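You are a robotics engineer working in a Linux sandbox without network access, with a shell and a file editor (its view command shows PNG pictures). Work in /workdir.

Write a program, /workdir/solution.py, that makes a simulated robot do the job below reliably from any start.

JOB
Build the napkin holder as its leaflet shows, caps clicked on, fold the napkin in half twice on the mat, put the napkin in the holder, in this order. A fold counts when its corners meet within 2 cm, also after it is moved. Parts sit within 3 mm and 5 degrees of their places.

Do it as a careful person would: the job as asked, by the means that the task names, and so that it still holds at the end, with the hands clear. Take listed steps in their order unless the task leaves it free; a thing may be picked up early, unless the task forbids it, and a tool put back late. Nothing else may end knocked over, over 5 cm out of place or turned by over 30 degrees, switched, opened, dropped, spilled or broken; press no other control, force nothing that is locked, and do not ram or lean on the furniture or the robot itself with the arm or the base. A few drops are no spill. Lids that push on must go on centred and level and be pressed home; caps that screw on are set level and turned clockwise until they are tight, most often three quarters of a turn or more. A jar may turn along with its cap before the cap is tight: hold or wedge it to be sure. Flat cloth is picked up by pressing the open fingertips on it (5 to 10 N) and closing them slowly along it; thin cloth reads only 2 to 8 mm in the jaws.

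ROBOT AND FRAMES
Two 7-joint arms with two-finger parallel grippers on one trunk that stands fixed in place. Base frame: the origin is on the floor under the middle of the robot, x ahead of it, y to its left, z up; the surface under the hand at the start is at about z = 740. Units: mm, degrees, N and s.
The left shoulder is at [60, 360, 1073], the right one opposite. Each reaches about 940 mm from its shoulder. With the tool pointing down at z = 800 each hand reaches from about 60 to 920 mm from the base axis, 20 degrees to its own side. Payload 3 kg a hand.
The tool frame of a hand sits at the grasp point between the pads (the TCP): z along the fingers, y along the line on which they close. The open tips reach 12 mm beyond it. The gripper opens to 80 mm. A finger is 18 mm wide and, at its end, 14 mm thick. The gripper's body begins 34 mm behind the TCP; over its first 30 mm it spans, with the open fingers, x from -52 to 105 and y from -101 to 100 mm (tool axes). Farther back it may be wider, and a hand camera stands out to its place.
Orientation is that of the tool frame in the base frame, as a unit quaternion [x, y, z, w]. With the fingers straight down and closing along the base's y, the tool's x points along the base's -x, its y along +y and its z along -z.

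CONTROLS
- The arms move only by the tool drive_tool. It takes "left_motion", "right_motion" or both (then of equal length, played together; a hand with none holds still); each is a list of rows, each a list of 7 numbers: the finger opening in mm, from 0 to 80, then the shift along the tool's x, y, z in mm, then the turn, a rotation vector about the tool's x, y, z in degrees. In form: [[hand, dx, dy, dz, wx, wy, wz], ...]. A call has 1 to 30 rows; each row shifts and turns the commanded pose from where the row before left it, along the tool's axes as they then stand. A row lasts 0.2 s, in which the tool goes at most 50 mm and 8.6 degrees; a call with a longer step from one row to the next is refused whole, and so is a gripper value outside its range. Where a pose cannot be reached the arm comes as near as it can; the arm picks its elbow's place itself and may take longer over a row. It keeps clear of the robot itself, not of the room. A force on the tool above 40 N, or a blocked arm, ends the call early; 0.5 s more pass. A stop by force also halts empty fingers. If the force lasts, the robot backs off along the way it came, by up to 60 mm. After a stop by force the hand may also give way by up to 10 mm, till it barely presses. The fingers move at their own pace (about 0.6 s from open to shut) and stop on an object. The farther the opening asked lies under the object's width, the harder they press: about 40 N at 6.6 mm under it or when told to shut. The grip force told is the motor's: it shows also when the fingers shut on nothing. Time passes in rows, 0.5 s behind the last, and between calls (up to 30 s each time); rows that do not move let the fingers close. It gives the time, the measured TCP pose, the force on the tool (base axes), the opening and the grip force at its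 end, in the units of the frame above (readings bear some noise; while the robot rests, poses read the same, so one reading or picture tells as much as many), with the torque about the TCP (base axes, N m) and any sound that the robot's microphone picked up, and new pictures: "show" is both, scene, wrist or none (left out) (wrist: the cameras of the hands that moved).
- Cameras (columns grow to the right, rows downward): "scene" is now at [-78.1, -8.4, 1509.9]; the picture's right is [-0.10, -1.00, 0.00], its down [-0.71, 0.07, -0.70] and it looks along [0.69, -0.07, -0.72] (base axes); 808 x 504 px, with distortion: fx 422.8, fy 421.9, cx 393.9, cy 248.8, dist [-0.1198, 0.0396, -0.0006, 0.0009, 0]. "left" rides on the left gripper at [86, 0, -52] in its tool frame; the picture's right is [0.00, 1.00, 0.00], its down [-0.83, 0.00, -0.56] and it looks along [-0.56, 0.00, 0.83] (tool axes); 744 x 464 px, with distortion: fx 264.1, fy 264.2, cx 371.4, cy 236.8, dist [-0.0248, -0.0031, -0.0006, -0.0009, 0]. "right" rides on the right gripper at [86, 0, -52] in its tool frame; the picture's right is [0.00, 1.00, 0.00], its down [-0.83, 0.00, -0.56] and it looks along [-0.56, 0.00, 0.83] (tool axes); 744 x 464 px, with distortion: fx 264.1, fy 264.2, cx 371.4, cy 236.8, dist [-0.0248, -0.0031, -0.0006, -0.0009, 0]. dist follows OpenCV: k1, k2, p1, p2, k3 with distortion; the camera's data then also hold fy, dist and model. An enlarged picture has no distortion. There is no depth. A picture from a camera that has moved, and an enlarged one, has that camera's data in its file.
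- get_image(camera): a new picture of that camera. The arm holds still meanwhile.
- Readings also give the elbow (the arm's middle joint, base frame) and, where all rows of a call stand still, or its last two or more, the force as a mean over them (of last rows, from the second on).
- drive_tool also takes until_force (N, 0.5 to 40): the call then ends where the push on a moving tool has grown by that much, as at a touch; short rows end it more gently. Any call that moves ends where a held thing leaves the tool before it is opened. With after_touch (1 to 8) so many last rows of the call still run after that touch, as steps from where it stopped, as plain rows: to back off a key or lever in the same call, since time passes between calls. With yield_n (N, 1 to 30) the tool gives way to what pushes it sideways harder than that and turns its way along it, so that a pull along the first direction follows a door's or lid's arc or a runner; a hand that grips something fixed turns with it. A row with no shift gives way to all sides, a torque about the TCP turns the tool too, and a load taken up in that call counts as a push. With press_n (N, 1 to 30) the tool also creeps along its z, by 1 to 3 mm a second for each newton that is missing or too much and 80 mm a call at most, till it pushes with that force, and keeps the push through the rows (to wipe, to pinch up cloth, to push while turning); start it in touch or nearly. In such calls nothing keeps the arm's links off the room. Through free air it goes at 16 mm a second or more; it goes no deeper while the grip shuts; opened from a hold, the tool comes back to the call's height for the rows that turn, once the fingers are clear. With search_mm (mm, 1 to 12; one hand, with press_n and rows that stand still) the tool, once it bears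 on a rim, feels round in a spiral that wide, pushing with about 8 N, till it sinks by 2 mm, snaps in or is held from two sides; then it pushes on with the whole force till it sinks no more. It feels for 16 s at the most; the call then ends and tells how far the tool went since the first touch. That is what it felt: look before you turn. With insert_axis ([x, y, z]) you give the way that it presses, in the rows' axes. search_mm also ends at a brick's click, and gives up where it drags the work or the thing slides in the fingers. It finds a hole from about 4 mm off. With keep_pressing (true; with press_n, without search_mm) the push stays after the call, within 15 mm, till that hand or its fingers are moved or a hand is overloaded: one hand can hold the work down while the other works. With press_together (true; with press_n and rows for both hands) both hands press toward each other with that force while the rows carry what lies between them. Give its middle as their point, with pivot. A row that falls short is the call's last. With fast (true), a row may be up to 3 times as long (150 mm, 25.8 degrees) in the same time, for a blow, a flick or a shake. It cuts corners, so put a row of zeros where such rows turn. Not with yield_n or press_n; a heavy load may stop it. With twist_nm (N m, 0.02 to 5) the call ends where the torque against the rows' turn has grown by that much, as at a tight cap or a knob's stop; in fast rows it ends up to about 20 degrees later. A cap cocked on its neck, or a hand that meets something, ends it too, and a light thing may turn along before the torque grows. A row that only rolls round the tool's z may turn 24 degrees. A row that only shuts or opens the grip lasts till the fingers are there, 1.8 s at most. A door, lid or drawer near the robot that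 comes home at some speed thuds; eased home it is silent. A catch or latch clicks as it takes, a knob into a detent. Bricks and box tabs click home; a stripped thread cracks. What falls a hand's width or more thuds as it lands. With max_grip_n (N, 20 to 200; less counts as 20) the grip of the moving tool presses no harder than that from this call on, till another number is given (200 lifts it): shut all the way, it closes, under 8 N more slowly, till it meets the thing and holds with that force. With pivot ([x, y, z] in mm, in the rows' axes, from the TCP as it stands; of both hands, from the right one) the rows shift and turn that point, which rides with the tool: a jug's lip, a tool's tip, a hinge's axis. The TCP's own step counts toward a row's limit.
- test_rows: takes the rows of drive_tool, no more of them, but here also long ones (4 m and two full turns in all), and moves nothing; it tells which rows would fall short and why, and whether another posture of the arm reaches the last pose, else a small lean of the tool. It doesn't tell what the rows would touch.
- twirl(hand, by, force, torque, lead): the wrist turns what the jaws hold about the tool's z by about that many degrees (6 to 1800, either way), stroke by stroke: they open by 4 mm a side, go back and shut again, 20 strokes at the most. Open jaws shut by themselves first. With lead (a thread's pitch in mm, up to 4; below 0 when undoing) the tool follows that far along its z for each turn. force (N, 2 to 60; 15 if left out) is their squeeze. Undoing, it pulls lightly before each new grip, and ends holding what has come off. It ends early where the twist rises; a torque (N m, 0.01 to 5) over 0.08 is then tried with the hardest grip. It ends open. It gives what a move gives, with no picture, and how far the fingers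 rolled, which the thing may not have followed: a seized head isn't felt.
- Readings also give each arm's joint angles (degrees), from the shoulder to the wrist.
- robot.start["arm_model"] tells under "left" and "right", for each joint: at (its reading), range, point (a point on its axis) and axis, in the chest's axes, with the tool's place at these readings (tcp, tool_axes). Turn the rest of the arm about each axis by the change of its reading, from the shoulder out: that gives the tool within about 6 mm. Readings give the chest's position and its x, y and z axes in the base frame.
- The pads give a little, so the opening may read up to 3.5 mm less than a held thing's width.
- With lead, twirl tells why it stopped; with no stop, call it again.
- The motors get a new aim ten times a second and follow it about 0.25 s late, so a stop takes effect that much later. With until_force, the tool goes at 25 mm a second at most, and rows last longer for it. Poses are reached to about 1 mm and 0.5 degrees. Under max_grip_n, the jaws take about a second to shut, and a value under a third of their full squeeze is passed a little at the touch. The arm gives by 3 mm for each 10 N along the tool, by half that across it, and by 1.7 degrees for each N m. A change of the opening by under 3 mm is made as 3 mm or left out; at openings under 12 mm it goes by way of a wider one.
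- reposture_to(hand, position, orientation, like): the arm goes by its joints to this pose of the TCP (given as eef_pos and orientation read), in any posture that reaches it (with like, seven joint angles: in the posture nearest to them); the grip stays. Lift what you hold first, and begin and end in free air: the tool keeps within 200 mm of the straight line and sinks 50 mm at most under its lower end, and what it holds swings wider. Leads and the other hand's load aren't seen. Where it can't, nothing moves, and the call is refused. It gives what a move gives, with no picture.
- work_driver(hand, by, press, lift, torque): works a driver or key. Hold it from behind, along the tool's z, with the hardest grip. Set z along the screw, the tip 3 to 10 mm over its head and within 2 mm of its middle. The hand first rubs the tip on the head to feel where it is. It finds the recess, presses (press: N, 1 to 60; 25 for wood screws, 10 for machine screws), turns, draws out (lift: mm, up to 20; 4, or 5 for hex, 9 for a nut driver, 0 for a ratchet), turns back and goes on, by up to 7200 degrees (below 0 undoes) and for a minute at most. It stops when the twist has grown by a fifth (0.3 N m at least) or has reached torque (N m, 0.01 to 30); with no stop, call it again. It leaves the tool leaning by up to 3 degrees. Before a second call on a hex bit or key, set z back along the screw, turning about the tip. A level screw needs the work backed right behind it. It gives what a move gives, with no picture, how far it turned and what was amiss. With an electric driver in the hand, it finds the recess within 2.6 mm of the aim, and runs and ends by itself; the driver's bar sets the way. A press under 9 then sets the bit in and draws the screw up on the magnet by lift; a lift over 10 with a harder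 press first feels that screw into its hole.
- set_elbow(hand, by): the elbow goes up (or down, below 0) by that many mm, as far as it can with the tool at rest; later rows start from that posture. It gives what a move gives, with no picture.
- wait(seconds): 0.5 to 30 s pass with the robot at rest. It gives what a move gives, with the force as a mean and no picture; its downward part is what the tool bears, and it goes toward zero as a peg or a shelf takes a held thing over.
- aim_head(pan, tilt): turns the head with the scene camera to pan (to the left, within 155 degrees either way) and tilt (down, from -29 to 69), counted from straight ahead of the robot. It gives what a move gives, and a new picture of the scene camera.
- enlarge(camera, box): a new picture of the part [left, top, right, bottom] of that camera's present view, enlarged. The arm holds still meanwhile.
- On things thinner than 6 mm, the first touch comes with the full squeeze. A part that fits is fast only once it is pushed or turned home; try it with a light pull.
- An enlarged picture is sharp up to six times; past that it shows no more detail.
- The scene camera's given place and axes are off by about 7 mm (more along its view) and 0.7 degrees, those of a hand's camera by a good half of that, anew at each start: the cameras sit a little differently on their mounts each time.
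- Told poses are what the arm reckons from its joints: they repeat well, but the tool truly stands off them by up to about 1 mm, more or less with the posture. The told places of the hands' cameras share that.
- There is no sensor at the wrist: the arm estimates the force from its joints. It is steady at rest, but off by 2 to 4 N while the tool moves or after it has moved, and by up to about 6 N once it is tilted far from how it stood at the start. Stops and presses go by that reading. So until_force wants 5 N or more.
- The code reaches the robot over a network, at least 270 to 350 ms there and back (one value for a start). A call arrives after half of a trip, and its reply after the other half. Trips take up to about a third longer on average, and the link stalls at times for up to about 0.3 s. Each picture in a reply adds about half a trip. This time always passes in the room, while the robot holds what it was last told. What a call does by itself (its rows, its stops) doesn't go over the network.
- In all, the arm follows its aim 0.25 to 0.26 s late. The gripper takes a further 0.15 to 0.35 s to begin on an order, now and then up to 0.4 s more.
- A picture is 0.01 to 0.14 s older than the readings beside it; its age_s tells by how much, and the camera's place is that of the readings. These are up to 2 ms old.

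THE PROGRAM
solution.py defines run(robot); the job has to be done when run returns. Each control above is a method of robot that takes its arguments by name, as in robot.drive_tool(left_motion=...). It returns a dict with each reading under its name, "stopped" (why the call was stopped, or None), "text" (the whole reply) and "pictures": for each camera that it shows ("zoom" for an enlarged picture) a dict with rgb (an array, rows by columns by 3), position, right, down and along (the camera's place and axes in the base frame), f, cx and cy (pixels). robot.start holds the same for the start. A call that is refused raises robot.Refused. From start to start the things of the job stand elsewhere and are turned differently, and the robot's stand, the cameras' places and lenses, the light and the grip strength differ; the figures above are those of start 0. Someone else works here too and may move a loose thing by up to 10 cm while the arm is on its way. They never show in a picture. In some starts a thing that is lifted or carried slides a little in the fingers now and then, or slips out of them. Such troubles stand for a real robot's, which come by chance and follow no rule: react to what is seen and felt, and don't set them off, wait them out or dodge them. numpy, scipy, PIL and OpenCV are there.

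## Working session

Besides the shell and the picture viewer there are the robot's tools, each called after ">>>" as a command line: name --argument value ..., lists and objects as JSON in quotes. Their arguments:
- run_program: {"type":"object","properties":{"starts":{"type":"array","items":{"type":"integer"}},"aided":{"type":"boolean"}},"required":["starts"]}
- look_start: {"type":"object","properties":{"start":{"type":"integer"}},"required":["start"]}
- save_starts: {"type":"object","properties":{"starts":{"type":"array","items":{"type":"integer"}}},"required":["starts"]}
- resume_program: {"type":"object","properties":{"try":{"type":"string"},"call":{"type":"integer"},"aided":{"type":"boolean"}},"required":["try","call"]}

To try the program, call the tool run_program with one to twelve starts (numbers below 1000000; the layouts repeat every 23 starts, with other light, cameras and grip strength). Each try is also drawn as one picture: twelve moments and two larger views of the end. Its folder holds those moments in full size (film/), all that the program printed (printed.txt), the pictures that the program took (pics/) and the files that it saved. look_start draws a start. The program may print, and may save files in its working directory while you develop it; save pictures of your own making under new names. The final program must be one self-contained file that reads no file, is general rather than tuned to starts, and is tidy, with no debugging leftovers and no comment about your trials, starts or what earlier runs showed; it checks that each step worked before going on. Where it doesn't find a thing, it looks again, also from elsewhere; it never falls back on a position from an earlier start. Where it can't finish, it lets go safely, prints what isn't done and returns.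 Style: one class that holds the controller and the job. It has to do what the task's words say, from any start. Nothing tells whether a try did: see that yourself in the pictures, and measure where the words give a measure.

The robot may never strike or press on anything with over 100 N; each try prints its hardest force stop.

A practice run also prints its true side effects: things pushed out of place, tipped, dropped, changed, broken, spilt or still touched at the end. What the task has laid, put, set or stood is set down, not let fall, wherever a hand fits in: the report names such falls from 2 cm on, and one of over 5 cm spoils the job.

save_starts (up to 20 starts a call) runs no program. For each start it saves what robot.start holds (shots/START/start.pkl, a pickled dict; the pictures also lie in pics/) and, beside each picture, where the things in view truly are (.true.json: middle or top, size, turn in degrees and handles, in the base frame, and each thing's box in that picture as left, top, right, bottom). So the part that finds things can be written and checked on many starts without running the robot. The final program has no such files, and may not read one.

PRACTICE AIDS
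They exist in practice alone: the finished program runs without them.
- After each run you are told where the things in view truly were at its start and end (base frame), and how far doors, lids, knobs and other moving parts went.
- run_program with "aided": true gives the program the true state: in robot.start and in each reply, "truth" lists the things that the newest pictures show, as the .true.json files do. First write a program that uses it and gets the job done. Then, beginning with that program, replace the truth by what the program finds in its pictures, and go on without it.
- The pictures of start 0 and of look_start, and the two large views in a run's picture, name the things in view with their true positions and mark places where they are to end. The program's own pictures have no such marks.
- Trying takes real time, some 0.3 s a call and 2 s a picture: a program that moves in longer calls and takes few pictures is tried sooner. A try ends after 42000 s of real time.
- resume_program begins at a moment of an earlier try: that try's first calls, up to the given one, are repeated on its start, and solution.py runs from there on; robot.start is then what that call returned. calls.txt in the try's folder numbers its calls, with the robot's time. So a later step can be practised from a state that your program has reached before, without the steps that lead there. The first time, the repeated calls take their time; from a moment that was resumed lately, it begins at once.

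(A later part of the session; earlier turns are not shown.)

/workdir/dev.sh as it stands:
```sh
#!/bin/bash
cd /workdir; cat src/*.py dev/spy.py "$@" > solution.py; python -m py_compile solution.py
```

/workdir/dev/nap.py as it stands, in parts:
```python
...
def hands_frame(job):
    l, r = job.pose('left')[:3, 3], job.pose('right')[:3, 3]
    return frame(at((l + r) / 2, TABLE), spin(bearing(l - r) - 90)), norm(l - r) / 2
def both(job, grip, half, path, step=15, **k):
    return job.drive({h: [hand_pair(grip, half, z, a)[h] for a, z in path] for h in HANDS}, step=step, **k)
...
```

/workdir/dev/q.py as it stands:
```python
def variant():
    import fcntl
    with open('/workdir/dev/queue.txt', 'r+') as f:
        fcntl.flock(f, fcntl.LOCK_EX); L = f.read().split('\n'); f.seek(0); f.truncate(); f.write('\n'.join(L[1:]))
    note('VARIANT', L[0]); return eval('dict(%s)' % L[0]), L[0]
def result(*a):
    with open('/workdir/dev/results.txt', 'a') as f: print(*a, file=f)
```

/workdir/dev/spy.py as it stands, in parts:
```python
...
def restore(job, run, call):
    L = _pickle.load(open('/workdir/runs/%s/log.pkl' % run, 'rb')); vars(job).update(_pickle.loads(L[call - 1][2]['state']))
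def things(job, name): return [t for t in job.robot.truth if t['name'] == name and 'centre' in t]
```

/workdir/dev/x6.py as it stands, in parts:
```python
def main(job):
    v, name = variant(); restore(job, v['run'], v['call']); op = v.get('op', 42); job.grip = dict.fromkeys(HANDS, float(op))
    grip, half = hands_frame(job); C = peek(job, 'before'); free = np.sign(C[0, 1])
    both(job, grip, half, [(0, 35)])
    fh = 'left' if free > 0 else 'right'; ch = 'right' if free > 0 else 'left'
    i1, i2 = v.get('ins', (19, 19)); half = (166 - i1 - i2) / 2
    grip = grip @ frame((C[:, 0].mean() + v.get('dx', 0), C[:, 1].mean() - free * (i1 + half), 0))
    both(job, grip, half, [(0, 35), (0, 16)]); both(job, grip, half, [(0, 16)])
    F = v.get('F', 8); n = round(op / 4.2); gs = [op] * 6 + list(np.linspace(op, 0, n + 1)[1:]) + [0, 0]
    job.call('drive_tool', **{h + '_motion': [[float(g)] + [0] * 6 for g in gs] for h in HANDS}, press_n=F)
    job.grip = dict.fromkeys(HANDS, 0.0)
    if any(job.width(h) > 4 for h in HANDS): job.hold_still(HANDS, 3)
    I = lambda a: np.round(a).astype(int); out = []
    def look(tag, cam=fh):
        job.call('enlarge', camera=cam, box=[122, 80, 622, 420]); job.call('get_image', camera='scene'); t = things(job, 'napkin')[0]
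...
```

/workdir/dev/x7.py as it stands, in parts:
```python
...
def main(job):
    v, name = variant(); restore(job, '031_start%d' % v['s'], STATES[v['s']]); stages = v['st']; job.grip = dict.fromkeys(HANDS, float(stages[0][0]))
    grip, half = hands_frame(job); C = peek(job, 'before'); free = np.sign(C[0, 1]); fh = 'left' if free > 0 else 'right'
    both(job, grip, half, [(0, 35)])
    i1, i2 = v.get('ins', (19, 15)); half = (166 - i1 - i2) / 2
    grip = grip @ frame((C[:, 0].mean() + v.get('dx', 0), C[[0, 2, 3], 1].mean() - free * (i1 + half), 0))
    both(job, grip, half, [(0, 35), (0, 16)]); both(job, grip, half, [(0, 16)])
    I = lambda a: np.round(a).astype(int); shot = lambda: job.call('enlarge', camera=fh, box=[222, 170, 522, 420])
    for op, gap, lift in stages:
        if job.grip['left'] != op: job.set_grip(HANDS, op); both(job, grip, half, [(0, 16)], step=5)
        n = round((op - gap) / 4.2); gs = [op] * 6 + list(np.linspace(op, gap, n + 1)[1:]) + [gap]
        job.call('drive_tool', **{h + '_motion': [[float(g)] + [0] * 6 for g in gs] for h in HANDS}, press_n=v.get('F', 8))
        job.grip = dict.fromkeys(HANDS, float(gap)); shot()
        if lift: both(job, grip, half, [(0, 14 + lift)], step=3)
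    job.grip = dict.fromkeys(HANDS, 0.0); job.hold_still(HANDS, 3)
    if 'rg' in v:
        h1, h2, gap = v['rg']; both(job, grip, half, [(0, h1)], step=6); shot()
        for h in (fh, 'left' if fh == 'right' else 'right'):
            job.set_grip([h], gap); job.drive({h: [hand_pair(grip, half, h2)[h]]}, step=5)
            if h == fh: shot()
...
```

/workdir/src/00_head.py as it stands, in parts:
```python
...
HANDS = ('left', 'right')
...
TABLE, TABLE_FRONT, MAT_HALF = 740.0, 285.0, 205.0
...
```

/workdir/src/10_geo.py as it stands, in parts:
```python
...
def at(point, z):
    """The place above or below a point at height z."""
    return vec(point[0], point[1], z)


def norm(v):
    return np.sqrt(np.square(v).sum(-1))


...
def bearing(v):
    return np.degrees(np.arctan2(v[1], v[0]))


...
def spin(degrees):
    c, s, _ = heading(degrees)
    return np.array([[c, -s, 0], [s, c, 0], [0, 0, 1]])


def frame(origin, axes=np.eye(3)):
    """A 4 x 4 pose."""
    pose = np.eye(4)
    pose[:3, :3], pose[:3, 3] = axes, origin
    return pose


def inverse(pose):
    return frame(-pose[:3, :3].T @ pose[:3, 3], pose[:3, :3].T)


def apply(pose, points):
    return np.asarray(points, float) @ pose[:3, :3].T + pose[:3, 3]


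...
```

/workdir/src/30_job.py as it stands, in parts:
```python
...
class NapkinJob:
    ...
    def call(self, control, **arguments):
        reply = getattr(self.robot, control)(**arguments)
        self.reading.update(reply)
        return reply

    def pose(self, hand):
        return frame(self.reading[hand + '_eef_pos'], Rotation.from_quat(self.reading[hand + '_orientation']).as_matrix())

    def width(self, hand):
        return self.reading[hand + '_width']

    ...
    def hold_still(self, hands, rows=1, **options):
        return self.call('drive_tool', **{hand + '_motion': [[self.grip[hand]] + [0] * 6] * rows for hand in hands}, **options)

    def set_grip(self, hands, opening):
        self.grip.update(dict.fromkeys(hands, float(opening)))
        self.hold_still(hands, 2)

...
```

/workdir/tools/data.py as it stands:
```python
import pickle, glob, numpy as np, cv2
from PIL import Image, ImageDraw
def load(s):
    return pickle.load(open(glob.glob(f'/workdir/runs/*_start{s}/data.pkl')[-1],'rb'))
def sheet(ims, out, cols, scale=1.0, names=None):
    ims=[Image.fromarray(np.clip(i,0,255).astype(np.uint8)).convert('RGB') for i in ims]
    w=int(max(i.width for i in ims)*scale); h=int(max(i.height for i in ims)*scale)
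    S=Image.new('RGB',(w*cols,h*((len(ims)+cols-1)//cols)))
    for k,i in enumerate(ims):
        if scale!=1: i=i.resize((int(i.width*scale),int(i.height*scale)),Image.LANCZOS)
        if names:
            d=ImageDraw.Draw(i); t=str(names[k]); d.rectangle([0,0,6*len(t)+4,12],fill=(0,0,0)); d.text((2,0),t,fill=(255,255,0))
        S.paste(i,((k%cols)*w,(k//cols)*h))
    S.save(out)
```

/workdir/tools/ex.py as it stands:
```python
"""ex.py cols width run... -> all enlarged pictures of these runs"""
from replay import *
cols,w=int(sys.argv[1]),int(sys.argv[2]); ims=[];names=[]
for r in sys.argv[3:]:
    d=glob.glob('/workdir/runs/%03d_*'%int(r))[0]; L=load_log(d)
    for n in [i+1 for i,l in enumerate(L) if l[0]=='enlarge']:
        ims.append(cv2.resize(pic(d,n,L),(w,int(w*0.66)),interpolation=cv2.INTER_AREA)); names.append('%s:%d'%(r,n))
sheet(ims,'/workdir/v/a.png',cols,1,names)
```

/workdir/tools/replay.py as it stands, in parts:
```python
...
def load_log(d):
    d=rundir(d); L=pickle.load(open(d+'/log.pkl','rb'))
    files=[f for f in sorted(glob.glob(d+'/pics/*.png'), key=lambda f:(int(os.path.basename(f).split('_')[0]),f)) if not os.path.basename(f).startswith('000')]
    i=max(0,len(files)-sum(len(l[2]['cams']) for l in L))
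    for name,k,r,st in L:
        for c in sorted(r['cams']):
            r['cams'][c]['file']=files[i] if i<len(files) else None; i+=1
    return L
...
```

```bash
cd /workdir/tools && cat > tilt.py <<'E'
from replay import *
for r in sys.argv[1:]:
    d=glob.glob('/workdir/runs/%03d_*'%int(r))[0]; L=load_log(d); prev=None
    for i,(name,k,rep,st) in enumerate(L):
        if k.get('press_n') and 'left_motion' in k and 'right_motion' in k:
            for tag,q in (('pre',prev),('post',rep)):
                s='%s #%d %s F%s '%(r,i+1,tag,k['press_n'])
                for h in HANDS:
                    R=Rotation.from_quat(q[h+'_orientation']).as_matrix()
                    s+='| %s z%.1f w%.1f tiltY %.2f tiltX %.2f Fz %.1f M %s '%(h[0],q[h+'_eef_pos'][2]-740,q[h+'_width'],np.degrees(R[2,1]),np.degrees(R[2,0]),q[h+'_contact_force'][2],np.round(R.T@q[h+'_moment'],2)[:2])
                print(s)
        if 'left_orientation' in rep: prev=rep
E
python tilt.py 36 40 57 58 63 64; python - <<'E'
from replay import *
L=load_log(glob.glob('/workdir/runs/064_*')[0]); print(L[4][2]['text'])
E
```

```text
time: 182.1
left_eef_pos: [421.5, 269.1, 753.8]
left_orientation: [0.639, 0.769, 0.0, 0.003]
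left_contact_force: [-1.0, 0.5, 10.0]
left_mean force: [-1.19, -0.24, 7.87]
left_moment: [0.08, 0.05, -0.21]
left_width: 3.8
left_finger_force: 6.2
left_joint angles: [126.4, -37.7, -129.2, 149.3, -81.7, 28.3, -8.5]
left_elbow: [250.9, 511.0, 1290.9]
right_eef_pos: [446.7, 141.0, 754.4]
right_orientation: [0.77, -0.638, 0.0, -0.003]
right_contact_force: [1.0, 2.1, 7.3]
right_mean force: [0.63, 0.69, 7.76]
right_moment: [-0.11, 0.08, -0.19]
right_width: 2.2
right_finger_force: 20.2
right_joint angles: [74.0, 46.2, -21.9, 104.9, 28.5, 34.1, -66.4]
right_elbow: [167.0, -98.1, 1237.0]
left joints allow a turn about the tool's z of: [200.0, -140.0]
right joints allow a turn about the tool's z of: [200.0, -190.0]
chest position: [-0.3, -0.1, 1073.0]
chest axes: [[1.0, 0.0, 0.0003], [0.0, 1.0, 0.0001], [-0.0003, -0.0001, 1.0]]
head pan, tilt: [0.0, 47.0]Traceback (most recent call last):
  File "/workdir/tools/tilt.py", line 8, in <module>
    for h in HANDS:
             ^^^^^
NameError: name 'HANDS' is not defined
```

```bash
cd /workdir/tools && sed -i "s/in HANDS/in ('left','right')/; 1a from scipy.spatial.transform import Rotation" tilt.py && python tilt.py 36 57 58 63 64
```

```text
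36 #5 pre F8 | l z15.7 w80.0 tiltY 0.02 tiltX 0.16 Fz 0.4 M [-0.03 -0.17] | r z15.7 w79.7 tiltY 0.00 tiltX 0.00 Fz -0.2 M [-0.17 -0.13] 
36 #5 post F8 | l z13.4 w2.9 tiltY 0.26 tiltX 0.22 Fz 8.2 M [ 0.03 -0.04] | r z14.3 w3.8 tiltY -0.02 tiltX -0.16 Fz 6.9 M [-0.17 -0.23] 
57 #5 pre F8 | l z16.1 w41.9 tiltY 0.02 tiltX 0.16 Fz 0.3 M [ 0.01 -0.09] | r z16.0 w41.6 tiltY 0.03 tiltX 0.32 Fz -1.2 M [-0.16 -0.05] 
57 #5 post F8 | l z13.4 w15.4 tiltY 0.16 tiltX -0.02 Fz 8.1 M [-0.14  0.08] | r z14.4 w15.0 tiltY -0.16 tiltX 0.01 Fz 8.3 M [-0.08 -0.11] 
57 #10 pre F8 | l z16.0 w80.0 tiltY 0.09 tiltX 0.07 Fz -0.2 M [-0.04  0.13] | r z15.7 w79.7 tiltY 0.02 tiltX 0.16 Fz -0.7 M [ 0.08 -0.24] 
57 #10 post F8 | l z13.4 w13.8 tiltY 0.07 tiltX -0.09 Fz 7.7 M [-0.19 -0.08] | r z14.6 w13.4 tiltY -0.18 tiltX -0.15 Fz 7.3 M [-0.01 -0.12] 
58 #5 pre F8 | l z16.1 w41.9 tiltY 0.02 tiltX 0.16 Fz 0.3 M [ 0.01 -0.09] | r z16.0 w41.6 tiltY 0.03 tiltX 0.32 Fz -1.2 M [-0.16 -0.05] 
58 #5 post F8 | l z13.4 w15.4 tiltY 0.16 tiltX -0.02 Fz 8.1 M [-0.14  0.08] | r z14.4 w15.0 tiltY -0.16 tiltX 0.01 Fz 8.3 M [-0.08 -0.11] 
58 #10 pre F8 | l z16.0 w66.6 tiltY 0.09 tiltX 0.07 Fz -0.2 M [-0.04  0.13] | r z15.7 w65.6 tiltY 0.02 tiltX 0.16 Fz -0.7 M [ 0.08 -0.24] 
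58 #10 post F8 | l z13.4 w13.1 tiltY 0.07 tiltX -0.09 Fz 6.7 M [-0.01  0.1 ] | r z14.6 w13.4 tiltY -0.10 tiltX -0.23 Fz 6.7 M [ 0.25 -0.18] 
63 #5 pre F8 | l z15.9 w40.0 tiltY 0.32 tiltX -0.03 Fz 0.3 M [-0.13 -0.08] | r z15.7 w39.7 tiltY -0.01 tiltX -0.16 Fz -0.9 M [-0.08 -0.13] 
63 #5 post F8 | l z13.8 w2.2 tiltY 0.29 tiltX -0.35 Fz 6.1 M [-0.09 -0.15] | r z14.4 w2.2 tiltY -0.28 tiltX -0.38 Fz 8.3 M [-0.01 -0.21] 
64 #5 pre F8 | l z16.0 w56.0 tiltY 0.32 tiltX -0.03 Fz 0.0 M [-0.22 -0.03] | r z16.3 w55.7 tiltY -0.02 tiltX -0.16 Fz 0.5 M [-0.01 -0.06] 
64 #5 post F8 | l z13.8 w3.8 tiltY 0.22 tiltX -0.26 Fz 10.0 M [0.04 0.09] | r z14.4 w2.2 tiltY -0.26 tiltX -0.22 Fz 7.3 M [-0.1   0.09] 
```

```bash
cd /workdir && cat > dev/x10.py <<'E'
STATES = {83: 62, 69: 63, 70: 65, 68: 65, 89: 72, 71: 52, 81: 61, 74: 51}
def main(job):
    v, name = variant(); restore(job, '031_start%d' % v['s'], STATES[v['s']]); base, half = hands_frame(job); result(name)
    I = lambda a: np.round(a).astype(int)
    def look(g):
        job.call('get_image', camera='scene'); t = things(job, 'napkin')[0]; return apply(inverse(g), np.array(t['own_corners'], float)), t['top_z'] - TABLE
    def jaws(gs, F):
        r = job.call('drive_tool', **{h + '_motion': [[float(g)] + [0] * 6 for g in gs] for h in HANDS}, press_n=F); job.grip = dict.fromkeys(HANDS, float(gs[-1])); return r
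    for op, F, rate in v['t']:
        C, top0 = look(base); free = np.sign(C[0, 1]); fh = 'left' if free > 0 else 'right'; i1, i2 = v.get('ins', (17, 17)); half = (166 - i1 - i2) / 2
        a, b = C[C[:, 0] > C[:, 0].mean()].mean(0), C[C[:, 0] < C[:, 0].mean()].mean(0)
        grip = base @ frame(at((a + b) / 2, 0), spin(bearing(a - b))) @ frame((0, -free * (i1 + half), 0))
        job.grip = dict.fromkeys(HANDS, float(op)); both(job, grip, half, [(0, 35), (0, 16)], step=25); both(job, grip, half, [(0, 16)]); C, _ = look(grip)
        n = round(op / rate); jaws([op] * 6, F); jaws(list(np.linspace(op, 0, n + 1)[1:]) + [0, 0], F); D, top = look(grip); w = job.width('left'), job.width('right')
        job.call('enlarge', camera=fh, box=[252, 220, 492, 378])
        jaws([8] + list(np.linspace(8, op, 8)[1:]), 6); both(job, grip, half, [(0, 35)])
        result('  op', op, 'F', F, 'rate', rate, 'x', I(C[:, 0]), 'top0 %d' % top0, 'gather', I(np.abs(C[:, 0]) - np.abs(D[:, 0])), 'top %d' % top, 'w', w)
E
./dev.sh dev/nap.py dev/q.py dev/x10.py; : > dev/results.txt; cat > dev/queue.txt <<'E'
s=83,t=[(80,25,4.2),(66,25,4.2),(42,25,4.2),(80,16,4.2),(66,16,4.2),(80,8,4.2),(66,8,4.2),(80,3,4.2),(66,3,4.2),(80,16,12),(66,16,12),(80,25,4.2)]
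E
```

```text
(no output)
```

>>> resume_program --try "031_start83" --call 62 --aided true

```text
start 83: the program ran to its end; ended at 397 s after 120 calls; force stops 0; side effects: none; picture: runs/066_start83/film.png
truly, at the start (base frame, mm): holder middle [559.0, -82.0, 768.0], turned -89.0 degrees; snowflake panel middle [642.0, -272.0, 764.0], turned -12.0 degrees; lettered panel middle [635.0, -307.0, 764.0], turned -12.0 degrees; snowflake panel middle [627.0, -343.0, 764.0], turned -12.0 degrees; lettered panel middle [620.0, -378.0, 764.0], turned -12.0 degrees; snow cap middle [728.0, -23.0, 750.0], turned -96.0 degrees; snow cap middle [792.0, -44.0, 750.0], turned 73.0 degrees; snow cap middle [817.0, -157.0, 750.0], turned -86.0 degrees; snow cap middle [785.0, -285.0, 750.0], turned -114.0 degrees; napkin middle [763.0, 321.0, 741.0], its own corners [[564.0, 449.0, 741.0], [633.0, 123.0, 741.0], [961.0, 199.0, 741.0], [894.0, 511.0, 741.0]], 98% lying open; mat top [710.0, 260.0, 740.0], turned 90.0 degrees; holder top [559.0, -82.0, 748.0], turned 91.0 degrees; panel rest middle [631.0, -325.0, 748.0], turned -102.0 degrees; long snowflake arm middle [585.0, -472.0, 746.0], turned -3.0 degrees; long snowflake arm middle [585.0, -538.0, 746.0], turned 1.0 degrees; long snowflake arm middle [735.0, -472.0, 746.0], turned 3.0 degrees
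truly, at the end (base frame, mm): holder middle [559.0, -82.0, 768.0], turned -89.0 degrees; snow cap middle [728.0, -23.0, 750.0], turned -96.0 degrees; snow cap middle [792.0, -44.0, 750.0], turned 73.0 degrees; snow cap middle [817.0, -157.0, 750.0], turned -86.0 degrees; napkin middle [559.0, 222.0, 741.0], its own corners [[737.0, 179.0, 741.0], [407.0, 111.0, 741.0], [424.0, 107.0, 742.0], [736.0, 182.0, 742.0]], 51% lying open; mat top [710.0, 260.0, 740.0], turned 90.0 degrees; holder top [559.0, -82.0, 748.0], turned 91.0 degrees
calls 120 time 397
```

```bash
cd /workdir; cat dev/results.txt; cd tools; python ex.py 4 380 66
```

```text
s=83,t=[(80,25,4.2),(66,25,4.2),(42,25,4.2),(80,16,4.2),(66,16,4.2),(80,8,4.2),(66,8,4.2),(80,3,4.2),(66,3,4.2),(80,16,12),(66,16,12),(80,25,4.2)]
  op 80 F 25 rate 4.2 x [ 169 -167 -166  164] top0 11 gather [28 40 40 33] top 34 w (4.2, 3.2)
  op 66 F 25 rate 4.2 x [ 172 -165 -166  161] top0 6 gather [21 31 41 25] top 28 w (14.1, 3.8)
  op 42 F 25 rate 4.2 x [ 168 -170 -155  156] top0 17 gather [ 5 14  6  4] top 20 w (11.8, 10.2)
  op 80 F 16 rate 4.2 x [ 165 -166 -158  158] top0 8 gather [33 39 44 38] top 34 w (3.8, 6.7)
  op 66 F 16 rate 4.2 x [ 168 -167 -139  138] top0 18 gather [19 27 17 10] top 25 w (12.2, 13.4)
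  op 80 F 8 rate 4.2 x [ 167 -168 -150  151] top0 17 gather [33 31 28 31] top 33 w (3.5, 3.8)
  op 66 F 8 rate 4.2 x [ 167 -169 -154  156] top0 17 gather [22 24 25 19] top 20 w (12.2, 13.8)
  op 80 F 3 rate 4.2 x [ 166 -169 -154  158] top0 17 gather [30 25 27 29] top 32 w (7.0, 7.0)
  op 66 F 3 rate 4.2 x [ 165 -170 -154  159] top0 17 gather [21 21 24 18] top 19 w (13.1, 13.8)
  op 80 F 16 rate 12 x [ 164 -172 -153  161] top0 18 gather [29 35 33 28] top 29 w (2.6, 14.4)
  op 66 F 16 rate 12 x [ 164 -172 -154  162] top0 17 gather [19 26 24 21] top 19 w (7.0, 13.4)
  op 80 F 25 rate 4.2 x [ 164 -171 -154  161] top0 17 gather [22 30 29 21] top 30 w (15.7, 12.2)
```

View /workdir/v/a.png

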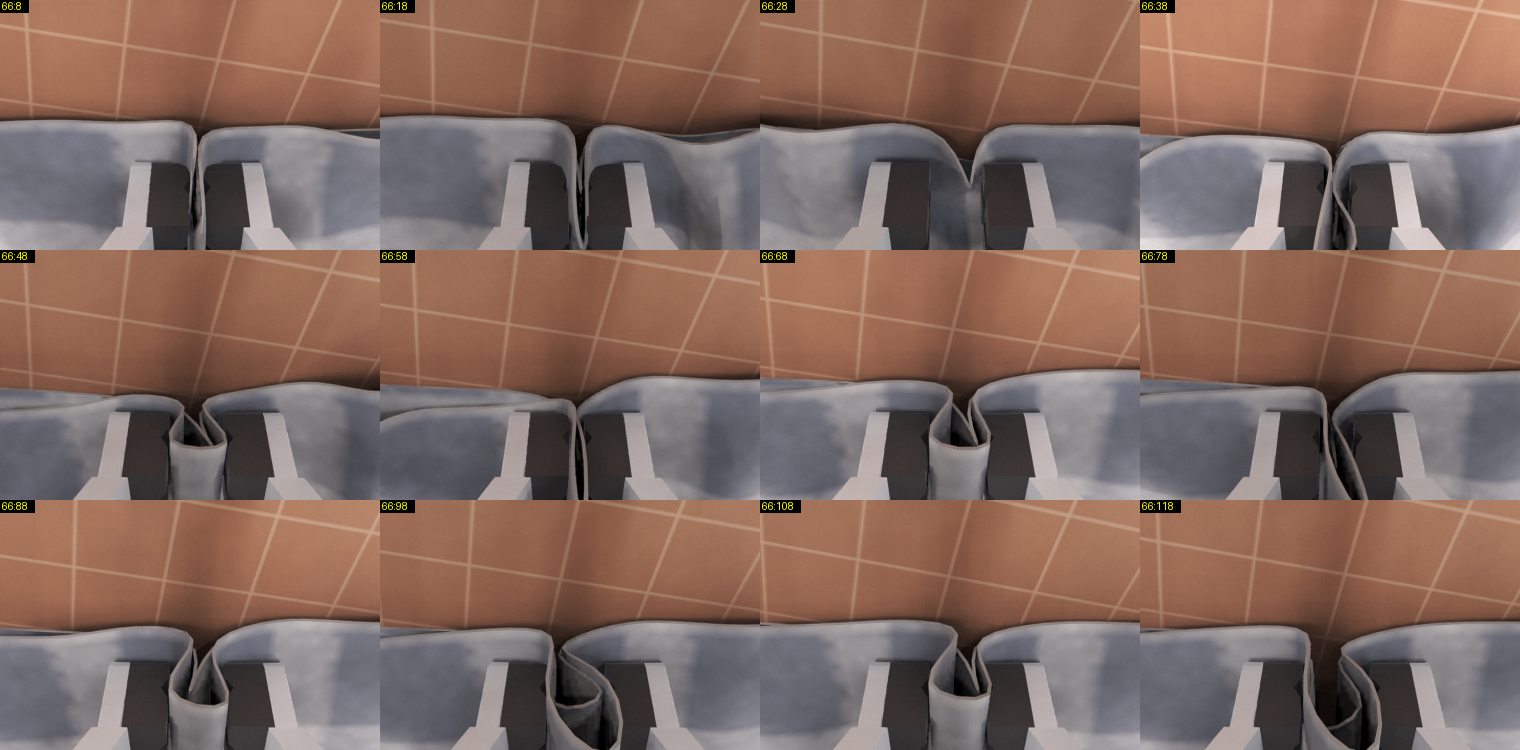

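```bash
cd /workdir && cat > dev/x11.py <<'E'
STATES = {83: 62, 69: 63, 70: 65, 68: 65, 89: 72, 71: 52, 81: 61, 74: 51}
I = lambda a: np.round(a).astype(int)
def corners(job, g):
    job.call('get_image', camera='scene'); t = things(job, 'napkin')[0]; job.top = t['top_z'] - TABLE; return apply(inverse(g), np.array(t['own_corners'], float))
def jaws(job, gs, F):
    r = job.call('drive_tool', **{h + '_motion': [[float(g)] + [0] * 6 for g in gs] for h in HANDS}, press_n=F); job.grip = dict.fromkeys(HANDS, float(gs[-1])); return r
def main(job):
    v, name = variant(); restore(job, '031_start%d' % v['s'], STATES[v['s']]); op, gap, apex, F = v['op'], v['gap'], v['apex'], v.get('F', 20); job.grip = dict.fromkeys(HANDS, float(op))
    grip, half = hands_frame(job); C = corners(job, grip); free = np.sign(C[0, 1]); fh = 'left' if free > 0 else 'right'
    i1, i2 = v.get('ins', (17, 17)); half = (166 - i1 - i2) / 2; ni, fi = np.where(C[:, 0] < 0)[0], np.where(C[:, 0] > 0)[0]
    grip = grip @ frame((C[ni, 0].mean() + apex, C[ni, 1].mean() - free * (i1 + half), 0))
    both(job, grip, half, [(0, 80), (0, 35), (0, 16)], step=25); both(job, grip, half, [(0, 16)])
    shot = lambda: job.call('enlarge', camera=fh, box=[222, 190, 522, 388])
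    n = round((op - gap) / 4.2); jaws(job, [op] * 6 + list(np.linspace(op, gap, n + 1)[1:]) + [gap] * 2, F); shot()
    if gap: both(job, grip, half, [(0, 14 + v.get('lift', 6))], step=3)
    job.grip = dict.fromkeys(HANDS, 0.0); job.hold_still(HANDS, 3); out = [name, '| w', job.width('left'), job.width('right')]
    both(job, grip, half, [(10, 70), (60, 230), (60, 335 - apex + 40)], step=18); job.hold_still(HANDS, 3); shot()
    g, _ = hands_frame(job); Z = corners(job, g) - (0, 0, job.pose('left')[2, 3] - TABLE); out += ['hem', I(Z[ni]).tolist(), 'low', I(Z[fi]).tolist()]
    H = -Z[fi, 2].mean(); g = frame((520, 225, TABLE), spin(0))
    both(job, g, half, [(-60, H + 15)], step=18); job.hold_still(HANDS, 4)
    both(job, g, half, [(-40, H - 2), (30, H - 25), (110, H - 70), (190, 170)], step=14)
    Z = corners(job, g); out += ['laid', I(Z[fi]).tolist()]; shot()
    g = g @ frame((Z[fi, 0].mean(), Z[fi, 1].mean() - free * (i1 + half), 0)); end = v.get('end', apex)
    both(job, g, half, [(165, 150), (end + 45, 75), (end, 30)], step=12); shot(); Z = corners(job, g); out += ['\n   down', I(Z).tolist()]
    job.set_grip(HANDS, v.get('ro', 50)); shot(); both(job, g, half, [(end, 70)], step=8); shot()
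    Z = corners(job, g); out += ['end', I(Z).tolist(), 'top %d' % job.top, 'e%d' % max(norm(a - b) for a in Z for b in Z)]
    result(*out)
E
./dev.sh dev/nap.py dev/q.py dev/x11.py; : > dev/results.txt; cat > dev/queue.txt <<'E'
s=83,op=80,gap=14,apex=50
s=83,op=48,gap=14,apex=34
E
```

```text
(no output)
```

>>> resume_program --try "031_start83" --call 62 --aided true

```text
start 83: the program ran to its end; ended at 203 s after 25 calls; force stops 1, the hardest at 55 N; side effects: none; picture: runs/067_start83/film.png
truly, at the start (base frame, mm): holder middle [559.0, -82.0, 768.0], turned -89.0 degrees; snowflake panel middle [642.0, -272.0, 764.0], turned -12.0 degrees; lettered panel middle [635.0, -307.0, 764.0], turned -12.0 degrees; snowflake panel middle [627.0, -343.0, 764.0], turned -12.0 degrees; lettered panel middle [620.0, -378.0, 764.0], turned -12.0 degrees; snow cap middle [728.0, -23.0, 750.0], turned -96.0 degrees; snow cap middle [792.0, -44.0, 750.0], turned 73.0 degrees; snow cap middle [817.0, -157.0, 750.0], turned -86.0 degrees; snow cap middle [785.0, -285.0, 750.0], turned -114.0 degrees; napkin middle [763.0, 321.0, 741.0], its own corners [[564.0, 449.0, 741.0], [633.0, 123.0, 741.0], [961.0, 199.0, 741.0], [894.0, 511.0, 741.0]], 98% lying open; mat top [710.0, 260.0, 740.0], turned 90.0 degrees; holder top [559.0, -82.0, 748.0], turned 91.0 degrees; panel rest middle [631.0, -325.0, 748.0], turned -102.0 degrees; long snowflake arm middle [585.0, -472.0, 746.0], turned -3.0 degrees; long snowflake arm middle [585.0, -538.0, 746.0], turned 1.0 degrees; long snowflake arm middle [735.0, -472.0, 746.0], turned 3.0 degrees
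truly, at the end (base frame, mm): holder middle [559.0, -82.0, 768.0], turned -89.0 degrees; snow cap middle [728.0, -23.0, 750.0], turned -96.0 degrees; snow cap middle [792.0, -44.0, 750.0], turned 73.0 degrees; snow cap middle [817.0, -157.0, 750.0], turned -86.0 degrees; napkin middle [567.0, 225.0, 741.0], its own corners [[746.0, 178.0, 741.0], [416.0, 117.0, 741.0], [418.0, 116.0, 741.0], [741.0, 174.0, 741.0]], 51% lying open; mat top [710.0, 260.0, 740.0], turned 90.0 degrees; holder top [559.0, -82.0, 748.0], turned 91.0 degrees; napkin holder leaflet middle [949.0, -133.0, 873.0], turned -90.0 degrees
calls 25 time 202
```

>>> resume_program --try "031_start83" --call 62 --aided true

```text
start 83: the program ran to its end; ended at 204 s after 25 calls; force stops 1, the hardest at 64 N; side effects: none; picture: runs/068_start83/film.png
truly, at the start (base frame, mm): holder middle [559.0, -82.0, 768.0], turned -89.0 degrees; snowflake panel middle [642.0, -272.0, 764.0], turned -12.0 degrees; lettered panel middle [635.0, -307.0, 764.0], turned -12.0 degrees; snowflake panel middle [627.0, -343.0, 764.0], turned -12.0 degrees; lettered panel middle [620.0, -378.0, 764.0], turned -12.0 degrees; snow cap middle [728.0, -23.0, 750.0], turned -96.0 degrees; snow cap middle [792.0, -44.0, 750.0], turned 73.0 degrees; snow cap middle [817.0, -157.0, 750.0], turned -86.0 degrees; snow cap middle [785.0, -285.0, 750.0], turned -114.0 degrees; napkin middle [763.0, 321.0, 741.0], its own corners [[564.0, 449.0, 741.0], [633.0, 123.0, 741.0], [961.0, 199.0, 741.0], [894.0, 511.0, 741.0]], 98% lying open; mat top [710.0, 260.0, 740.0], turned 90.0 degrees; holder top [559.0, -82.0, 748.0], turned 91.0 degrees; panel rest middle [631.0, -325.0, 748.0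], turned -102.0 degrees; long snowflake arm middle [585.0, -472.0, 746.0], turned -3.0 degrees; long snowflake arm middle [585.0, -538.0, 746.0], turned 1.0 degrees; long snowflake arm middle [735.0, -472.0, 746.0], turned 3.0 degrees
truly, at the end (base frame, mm): holder middle [559.0, -82.0, 768.0], turned -89.0 degrees; snow cap middle [728.0, -23.0, 750.0], turned -96.0 degrees; snow cap middle [792.0, -44.0, 750.0], turned 73.0 degrees; snow cap middle [817.0, -157.0, 750.0], turned -86.0 degrees; napkin middle [565.0, 224.0, 741.0], its own corners [[745.0, 177.0, 741.0], [414.0, 118.0, 741.0], [415.0, 117.0, 741.0], [739.0, 173.0, 741.0]], 51% lying open; mat top [710.0, 260.0, 740.0], turned 90.0 degrees; holder top [559.0, -82.0, 748.0], turned 91.0 degrees; napkin holder leaflet middle [949.0, -133.0, 873.0], turned -90.0 degrees; penguin ornament pack middle [750.0, 760.0, 778.0], turned -87.0 degrees
calls 25 time 203
```

```bash
cd /workdir; cat dev/results.txt; cd tools; python ex.py 6 280 67 68
```

```text
s=83,op=80,gap=14,apex=50 | w 0.0 0.0 hem [[-110, -82, -323], [-108, -84, -323]] low [[225, -86, -323], [220, -89, -323]] laid [[226, -47, 1], [221, -51, 1]] 
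   down [[2, -81, 1], [-328, -142, 1], [-326, -143, 1], [-2, -85, 1]] end [[2, -81, 1], [-328, -142, 1], [-326, -143, 1], [-2, -85, 1]] top 12 e335
s=83,op=48,gap=14,apex=34 | w 0.0 0.0 hem [[-96, -80, -340], [-96, -81, -340]] low [[240, -87, -340], [233, -89, -340]] laid [[225, -48, 1], [219, -52, 1]] 
   down [[3, -81, 1], [-328, -140, 1], [-327, -141, 1], [-3, -85, 1]] end [[3, -81, 1], [-328, -140, 1], [-327, -141, 1], [-3, -85, 1]] top 13 e336
```

View /workdir/v/a.png

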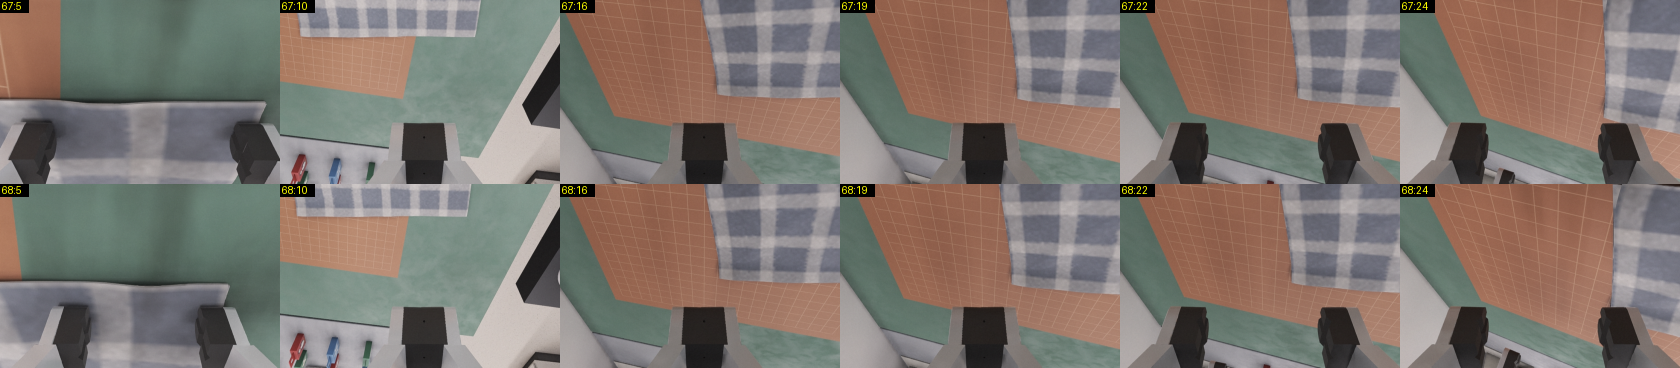

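```bash
cd /workdir && sed -i 's/n = round((op - gap) \/ 4.2); jaws(job, \[op\] \* 6 +/n = round((op - gap) \/ 4.2); jaws(job, [op] * 5, 6); jaws(job, [op] * 4 +/' dev/x11.py && ./dev.sh dev/nap.py dev/q.py dev/x11.py; : > dev/results.txt; cat > dev/queue.txt <<'E'
s=83,op=80,gap=14,apex=50
s=83,op=48,gap=14,apex=34
E
```

```text
(no output)
```

>>> resume_program --try "031_start83" --call 62 --aided true

```text
start 83: the program ran to its end; ended at 214 s after 25 calls; force stops 0; side effects: none; picture: runs/069_start83/film.png
truly, at the start (base frame, mm): holder middle [559.0, -82.0, 768.0], turned -89.0 degrees; snowflake panel middle [642.0, -272.0, 764.0], turned -12.0 degrees; lettered panel middle [635.0, -307.0, 764.0], turned -12.0 degrees; snowflake panel middle [627.0, -343.0, 764.0], turned -12.0 degrees; lettered panel middle [620.0, -378.0, 764.0], turned -12.0 degrees; snow cap middle [728.0, -23.0, 750.0], turned -96.0 degrees; snow cap middle [792.0, -44.0, 750.0], turned 73.0 degrees; snow cap middle [817.0, -157.0, 750.0], turned -86.0 degrees; snow cap middle [785.0, -285.0, 750.0], turned -114.0 degrees; napkin middle [763.0, 321.0, 741.0], its own corners [[564.0, 449.0, 741.0], [633.0, 123.0, 741.0], [961.0, 199.0, 741.0], [894.0, 511.0, 741.0]], 98% lying open; mat top [710.0, 260.0, 740.0], turned 90.0 degrees; holder top [559.0, -82.0, 748.0], turned 91.0 degrees; panel rest middle [631.0, -325.0, 748.0], turned -102.0 degrees; long snowflake arm middle [585.0, -472.0, 746.0], turned -3.0 degrees; long snowflake arm middle [585.0, -538.0, 746.0], turned 1.0 degrees; long snowflake arm middle [735.0, -472.0, 746.0], turned 3.0 degrees
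truly, at the end (base frame, mm): holder middle [559.0, -82.0, 768.0], turned -89.0 degrees; snow cap middle [728.0, -23.0, 750.0], turned -96.0 degrees; snow cap middle [792.0, -44.0, 750.0], turned 73.0 degrees; snow cap middle [817.0, -157.0, 750.0], turned -86.0 degrees; napkin middle [654.0, 215.0, 744.0], its own corners [[589.0, 137.0, 741.0], [620.0, 140.0, 743.0], [615.0, 138.0, 743.0], [601.0, 135.0, 741.0]], 23% lying open; mat top [710.0, 260.0, 740.0], turned 90.0 degrees; holder top [559.0, -82.0, 748.0], turned 91.0 degrees; napkin holder leaflet middle [949.0, -133.0, 873.0], turned -90.0 degrees
calls 25 time 213
```

>>> resume_program --try "031_start83" --call 62 --aided true

```text
start 83: the program ran to its end; ended at 214 s after 25 calls; force stops 0; side effects: none; picture: runs/070_start83/film.png
truly, at the start (base frame, mm): holder middle [559.0, -82.0, 768.0], turned -89.0 degrees; snowflake panel middle [642.0, -272.0, 764.0], turned -12.0 degrees; lettered panel middle [635.0, -307.0, 764.0], turned -12.0 degrees; snowflake panel middle [627.0, -343.0, 764.0], turned -12.0 degrees; lettered panel middle [620.0, -378.0, 764.0], turned -12.0 degrees; snow cap middle [728.0, -23.0, 750.0], turned -96.0 degrees; snow cap middle [792.0, -44.0, 750.0], turned 73.0 degrees; snow cap middle [817.0, -157.0, 750.0], turned -86.0 degrees; snow cap middle [785.0, -285.0, 750.0], turned -114.0 degrees; napkin middle [763.0, 321.0, 741.0], its own corners [[564.0, 449.0, 741.0], [633.0, 123.0, 741.0], [961.0, 199.0, 741.0], [894.0, 511.0, 741.0]], 98% lying open; mat top [710.0, 260.0, 740.0], turned 90.0 degrees; holder top [559.0, -82.0, 748.0], turned 91.0 degrees; panel rest middle [631.0, -325.0, 748.0], turned -102.0 degrees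; long snowflake arm middle [585.0, -472.0, 746.0], turned -3.0 degrees; long snowflake arm middle [585.0, -538.0, 746.0], turned 1.0 degrees; long snowflake arm middle [735.0, -472.0, 746.0], turned 3.0 degrees
truly, at the end (base frame, mm): holder middle [559.0, -82.0, 768.0], turned -89.0 degrees; snow cap middle [728.0, -23.0, 750.0], turned -96.0 degrees; snow cap middle [792.0, -44.0, 750.0], turned 73.0 degrees; snow cap middle [817.0, -157.0, 750.0], turned -86.0 degrees; napkin middle [600.0, 258.0, 750.0], its own corners [[496.0, 196.0, 741.0], [609.0, 293.0, 743.0], [543.0, 173.0, 741.0], [562.0, 140.0, 741.0]], 28% lying open; mat top [710.0, 260.0, 740.0], turned 90.0 degrees; holder top [559.0, -82.0, 748.0], turned 91.0 degrees; star ornament pack middle [550.0, 760.0, 778.0], turned -90.0 degrees
calls 25 time 213
```

```bash
cd /workdir; cat dev/results.txt; cd tools; python ex.py 6 280 69 70
```

```text
s=83,op=80,gap=14,apex=50 | w 3.2 4.2 hem [[-7, -79, -35], [-13, -82, -31]] low [[8, -79, -272], [13, -77, -266]] laid [[53, -86, 1], [66, -88, 1]] 
   down [[10, -84, 1], [42, -80, 3], [40, -81, 3], [22, -86, 1]] end [[10, -84, 1], [40, -81, 3], [36, -83, 3], [22, -86, 1]] top 19 e31
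s=83,op=48,gap=14,apex=34 | w 5.1 2.2 hem [[-26, 78, -108], [-8, -83, -33]] low [[13, 3, -331], [10, -74, -300]] laid [[-33, -19, 1], [20, -84, 1]] 
   down [[-18, -60, 1], [96, 36, 7], [30, -84, 1], [48, -116, 1]] end [[-18, -60, 1], [96, 36, 3], [30, -84, 1], [48, -116, 1]] top 51 e160
```

View /workdir/v/a.png

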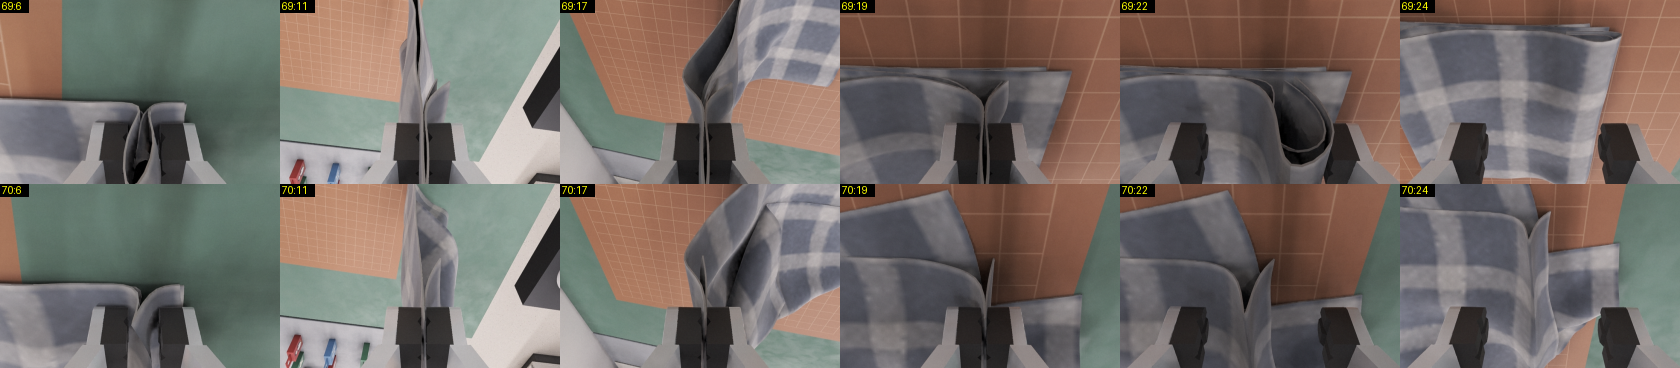

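```bash
cd /workdir && python - <<'E'
s=open('dev/x7.py').read()
s=s.replace("gs = [op] * 6 + list(np.linspace(op, gap, n + 1)[1:]) + [gap]\n","gs = [op] * 4 + list(np.linspace(op, gap, n + 1)[1:]) + [gap] * 2; job.hold_still(HANDS, 5, press_n=6)\n")
s=s.replace("C[[0, 2, 3], 1].mean()","C[:, 1].mean()")
open('dev/x7.py','w').write(s)
E
./dev.sh dev/nap.py dev/q.py dev/x7.py; : > dev/results.txt; cat > dev/queue.txt <<'E'
s=83,st=[(80,14,6)],F=20,ins=(17,17),tests=[('long',1),('long',-1)]
s=70,st=[(80,14,6)],F=20,ins=(17,17),tests=[('long',1),('long',-1)]
s=69,st=[(80,14,6)],F=20,ins=(17,17),tests=[('long',1),('long',-1)]
s=89,st=[(80,14,6)],F=20,ins=(17,17),tests=[('long',1),('long',-1)]
E
```

```text
(no output)
```

>>> resume_program --try "031_start83" --call 62 --aided true

```text
start 83: the program ran to its end; ended at 225 s after 24 calls; force stops 0; side effects: plaid napkin is still touched; picture: runs/071_start83/film.png
truly, at the start (base frame, mm): holder middle [559.0, -82.0, 768.0], turned -89.0 degrees; snowflake panel middle [642.0, -272.0, 764.0], turned -12.0 degrees; lettered panel middle [635.0, -307.0, 764.0], turned -12.0 degrees; snowflake panel middle [627.0, -343.0, 764.0], turned -12.0 degrees; lettered panel middle [620.0, -378.0, 764.0], turned -12.0 degrees; snow cap middle [728.0, -23.0, 750.0], turned -96.0 degrees; snow cap middle [792.0, -44.0, 750.0], turned 73.0 degrees; snow cap middle [817.0, -157.0, 750.0], turned -86.0 degrees; snow cap middle [785.0, -285.0, 750.0], turned -114.0 degrees; napkin middle [763.0, 321.0, 741.0], its own corners [[564.0, 449.0, 741.0], [633.0, 123.0, 741.0], [961.0, 199.0, 741.0], [894.0, 511.0, 741.0]], 98% lying open; mat top [710.0, 260.0, 740.0], turned 90.0 degrees; holder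 top [559.0, -82.0, 748.0], turned 91.0 degrees; panel rest middle [631.0, -325.0, 748.0], turned -102.0 degrees; long snowflake arm middle [585.0, -472.0, 746.0], turned -3.0 degrees; long snowflake arm middle [585.0, -538.0, 746.0], turned 1.0 degrees; long snowflake arm middle [735.0, -472.0, 746.0], turned 3.0 degrees
truly, at the end (base frame, mm): holder middle [559.0, -82.0, 768.0], turned -89.0 degrees; snow cap middle [728.0, -23.0, 750.0], turned -96.0 degrees; snow cap middle [792.0, -44.0, 750.0], turned 73.0 degrees; snow cap middle [817.0, -157.0, 750.0], turned -86.0 degrees; napkin middle [559.0, 234.0, 873.0], its own corners [[565.0, 184.0, 767.0], [558.0, 148.0, 799.0], [557.0, 146.0, 804.0], [564.0, 174.0, 784.0]], 5% lying open; mat top [710.0, 260.0, 740.0], turned 90.0 degrees; holder top [559.0, -82.0, 748.0], turned 91.0 degrees
calls 24 time 225
```

>>> resume_program --try "031_start70" --call 65 --aided true

```text
start 70: the program ran to its end; ended at 228 s after 26 calls; force stops 1, the hardest at 48 N; side effects: none; picture: runs/072_start70/film.png
truly, at the start (base frame, mm): holder middle [623.0, 5.0, 768.0], turned -85.0 degrees; snowflake panel middle [591.0, -191.0, 764.0], turned -7.0 degrees; lettered panel middle [587.0, -227.0, 764.0], turned -7.0 degrees; snowflake panel middle [582.0, -263.0, 764.0], turned -7.0 degrees; lettered panel middle [578.0, -299.0, 764.0], turned -7.0 degrees; snow cap middle [791.0, -140.0, 750.0], turned -171.0 degrees; snow cap middle [801.0, 12.0, 750.0], turned -178.0 degrees; snow cap middle [788.0, -36.0, 750.0], turned -100.0 degrees; snow cap middle [792.0, -245.0, 750.0], turned 100.0 degrees; napkin middle [692.0, 365.0, 741.0], its own corners [[490.0, 489.0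, 741.0], [567.0, 164.0, 741.0], [893.0, 248.0, 741.0], [818.0, 558.0, 741.0]], 98% lying open; mat top [710.0, 360.0, 740.0], turned 90.0 degrees; holder top [623.0, 5.0, 748.0], turned 95.0 degrees; panel rest middle [584.0, -245.0, 748.0], turned -97.0 degrees; long snowflake arm middle [585.0, -372.0, 746.0], turned -3.0 degrees; long snowflake arm middle [585.0, -438.0, 746.0], turned 1.0 degrees; long snowflake arm middle [735.0, -372.0, 746.0], turned 3.0 degrees
truly, at the end (base frame, mm): holder middle [623.0, 5.0, 768.0], turned -85.0 degrees; snowflake panel middle [591.0, -191.0, 764.0], turned -7.0 degrees; lettered panel middle [587.0, -227.0, 764.0], turned -7.0 degrees; snowflake panel middle [582.0, -263.0, 764.0], turned -7.0 degrees; lettered panel middle [578.0, -299.0, 764.0], turned -7.0 degrees; snow cap middle [801.0, 12.0, 750.0], turned -178.0 degrees; snow cap middle [788.0, -36.0, 750.0], turned -100.0 degrees; snow cap middle [792.0, -245.0, 750.0], turned 100.0 degrees; napkin middle [509.0, 273.0, 741.0], its own corners [[692.0, 258.0, 741.0], [382.0, 141.0, 741.0], [384.0, 140.0, 741.0], [687.0, 254.0, 742.0]], 51% lying open; mat top [710.0, 360.0, 740.0], turned 90.0 degrees; holder top [623.0, 5.0, 748.0], turned 95.0 degrees
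calls 26 time 228
```

>>> resume_program --try "031_start69" --call 63 --aided true

```text
start 69: the program ran to its end; ended at 208 s after 24 calls; force stops 0; side effects: plaid napkin is still touched; picture: runs/073_start69/film.png
truly, at the start (base frame, mm): holder middle [559.0, -224.0, 768.0], turned -90.0 degrees; snowflake panel middle [542.0, -397.0, 764.0], turned -5.0 degrees; lettered panel middle [539.0, -433.0, 764.0], turned -5.0 degrees; snowflake panel middle [536.0, -469.0, 764.0], turned -5.0 degrees; lettered panel middle [533.0, -505.0, 764.0], turned -5.0 degrees; snow cap middle [799.0, -343.0, 750.0], turned -120.0 degrees; snow cap middle [808.0, -161.0, 750.0], turned -72.0 degrees; snow cap middle [744.0, -294.0, 750.0], turned -70.0 degrees; snow cap middle [723.0, -126.0, 750.0], turned 54.0 degrees; napkin middle [725.0, 180.0, 741.0], its own corners [[540.0, 328.0, 741.0], [576.0, -4.0, 741.0], [910.0, 40.0, 741.0], [874.0, 356.0, 741.0]], 98% lying open; mat top [710.0, 110.0, 740.0], turned 90.0 degrees; holder top [559.0, -224.0, 748.0], turned 90.0 degrees; panel rest middle [537.0, -451.0, 748.0], turned -95.0 degrees; long snowflake arm middle [585.0, -622.0, 746.0], turned -3.0 degrees
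truly, at the end (base frame, mm): holder middle [559.0, -224.0, 768.0], turned -90.0 degrees; snowflake panel middle [542.0, -397.0, 764.0], turned -5.0 degrees; lettered panel middle [539.0, -433.0, 764.0], turned -5.0 degrees; snowflake panel middle [536.0, -469.0, 764.0], turned -5.0 degrees; lettered panel middle [533.0, -505.0, 764.0], turned -5.0 degrees; snow cap middle [799.0, -343.0, 750.0], turned -120.0 degrees; snow cap middle [808.0, -161.0, 750.0], turned -72.0 degrees; snow cap middle [744.0, -294.0, 750.0], turned -70.0 degrees; snow cap middle [723.0, -126.0, 750.0], turned 54.0 degrees; napkin middle [558.0, 232.0, 878.0], its own corners [[565.0, 172.0, 780.0], [559.0, 152.0, 802.0], [546.0, 150.0, 803.0], [569.0, 155.0, 805.0]], 6% lying open; mat top [710.0, 110.0, 740.0], turned 90.0 degrees; holder top [559.0, -224.0, 748.0], turned 90.0 degrees; star ornament pack middle [550.0, 610.0, 778.0], turned -90.0 degrees; snowflake ornament pack middle [650.0, 610.0, 778.0], turned -84.0 degrees; penguin ornament pack middle [750.0, 610.0, 778.0], turned -87.0 degrees
calls 24 time 208
```

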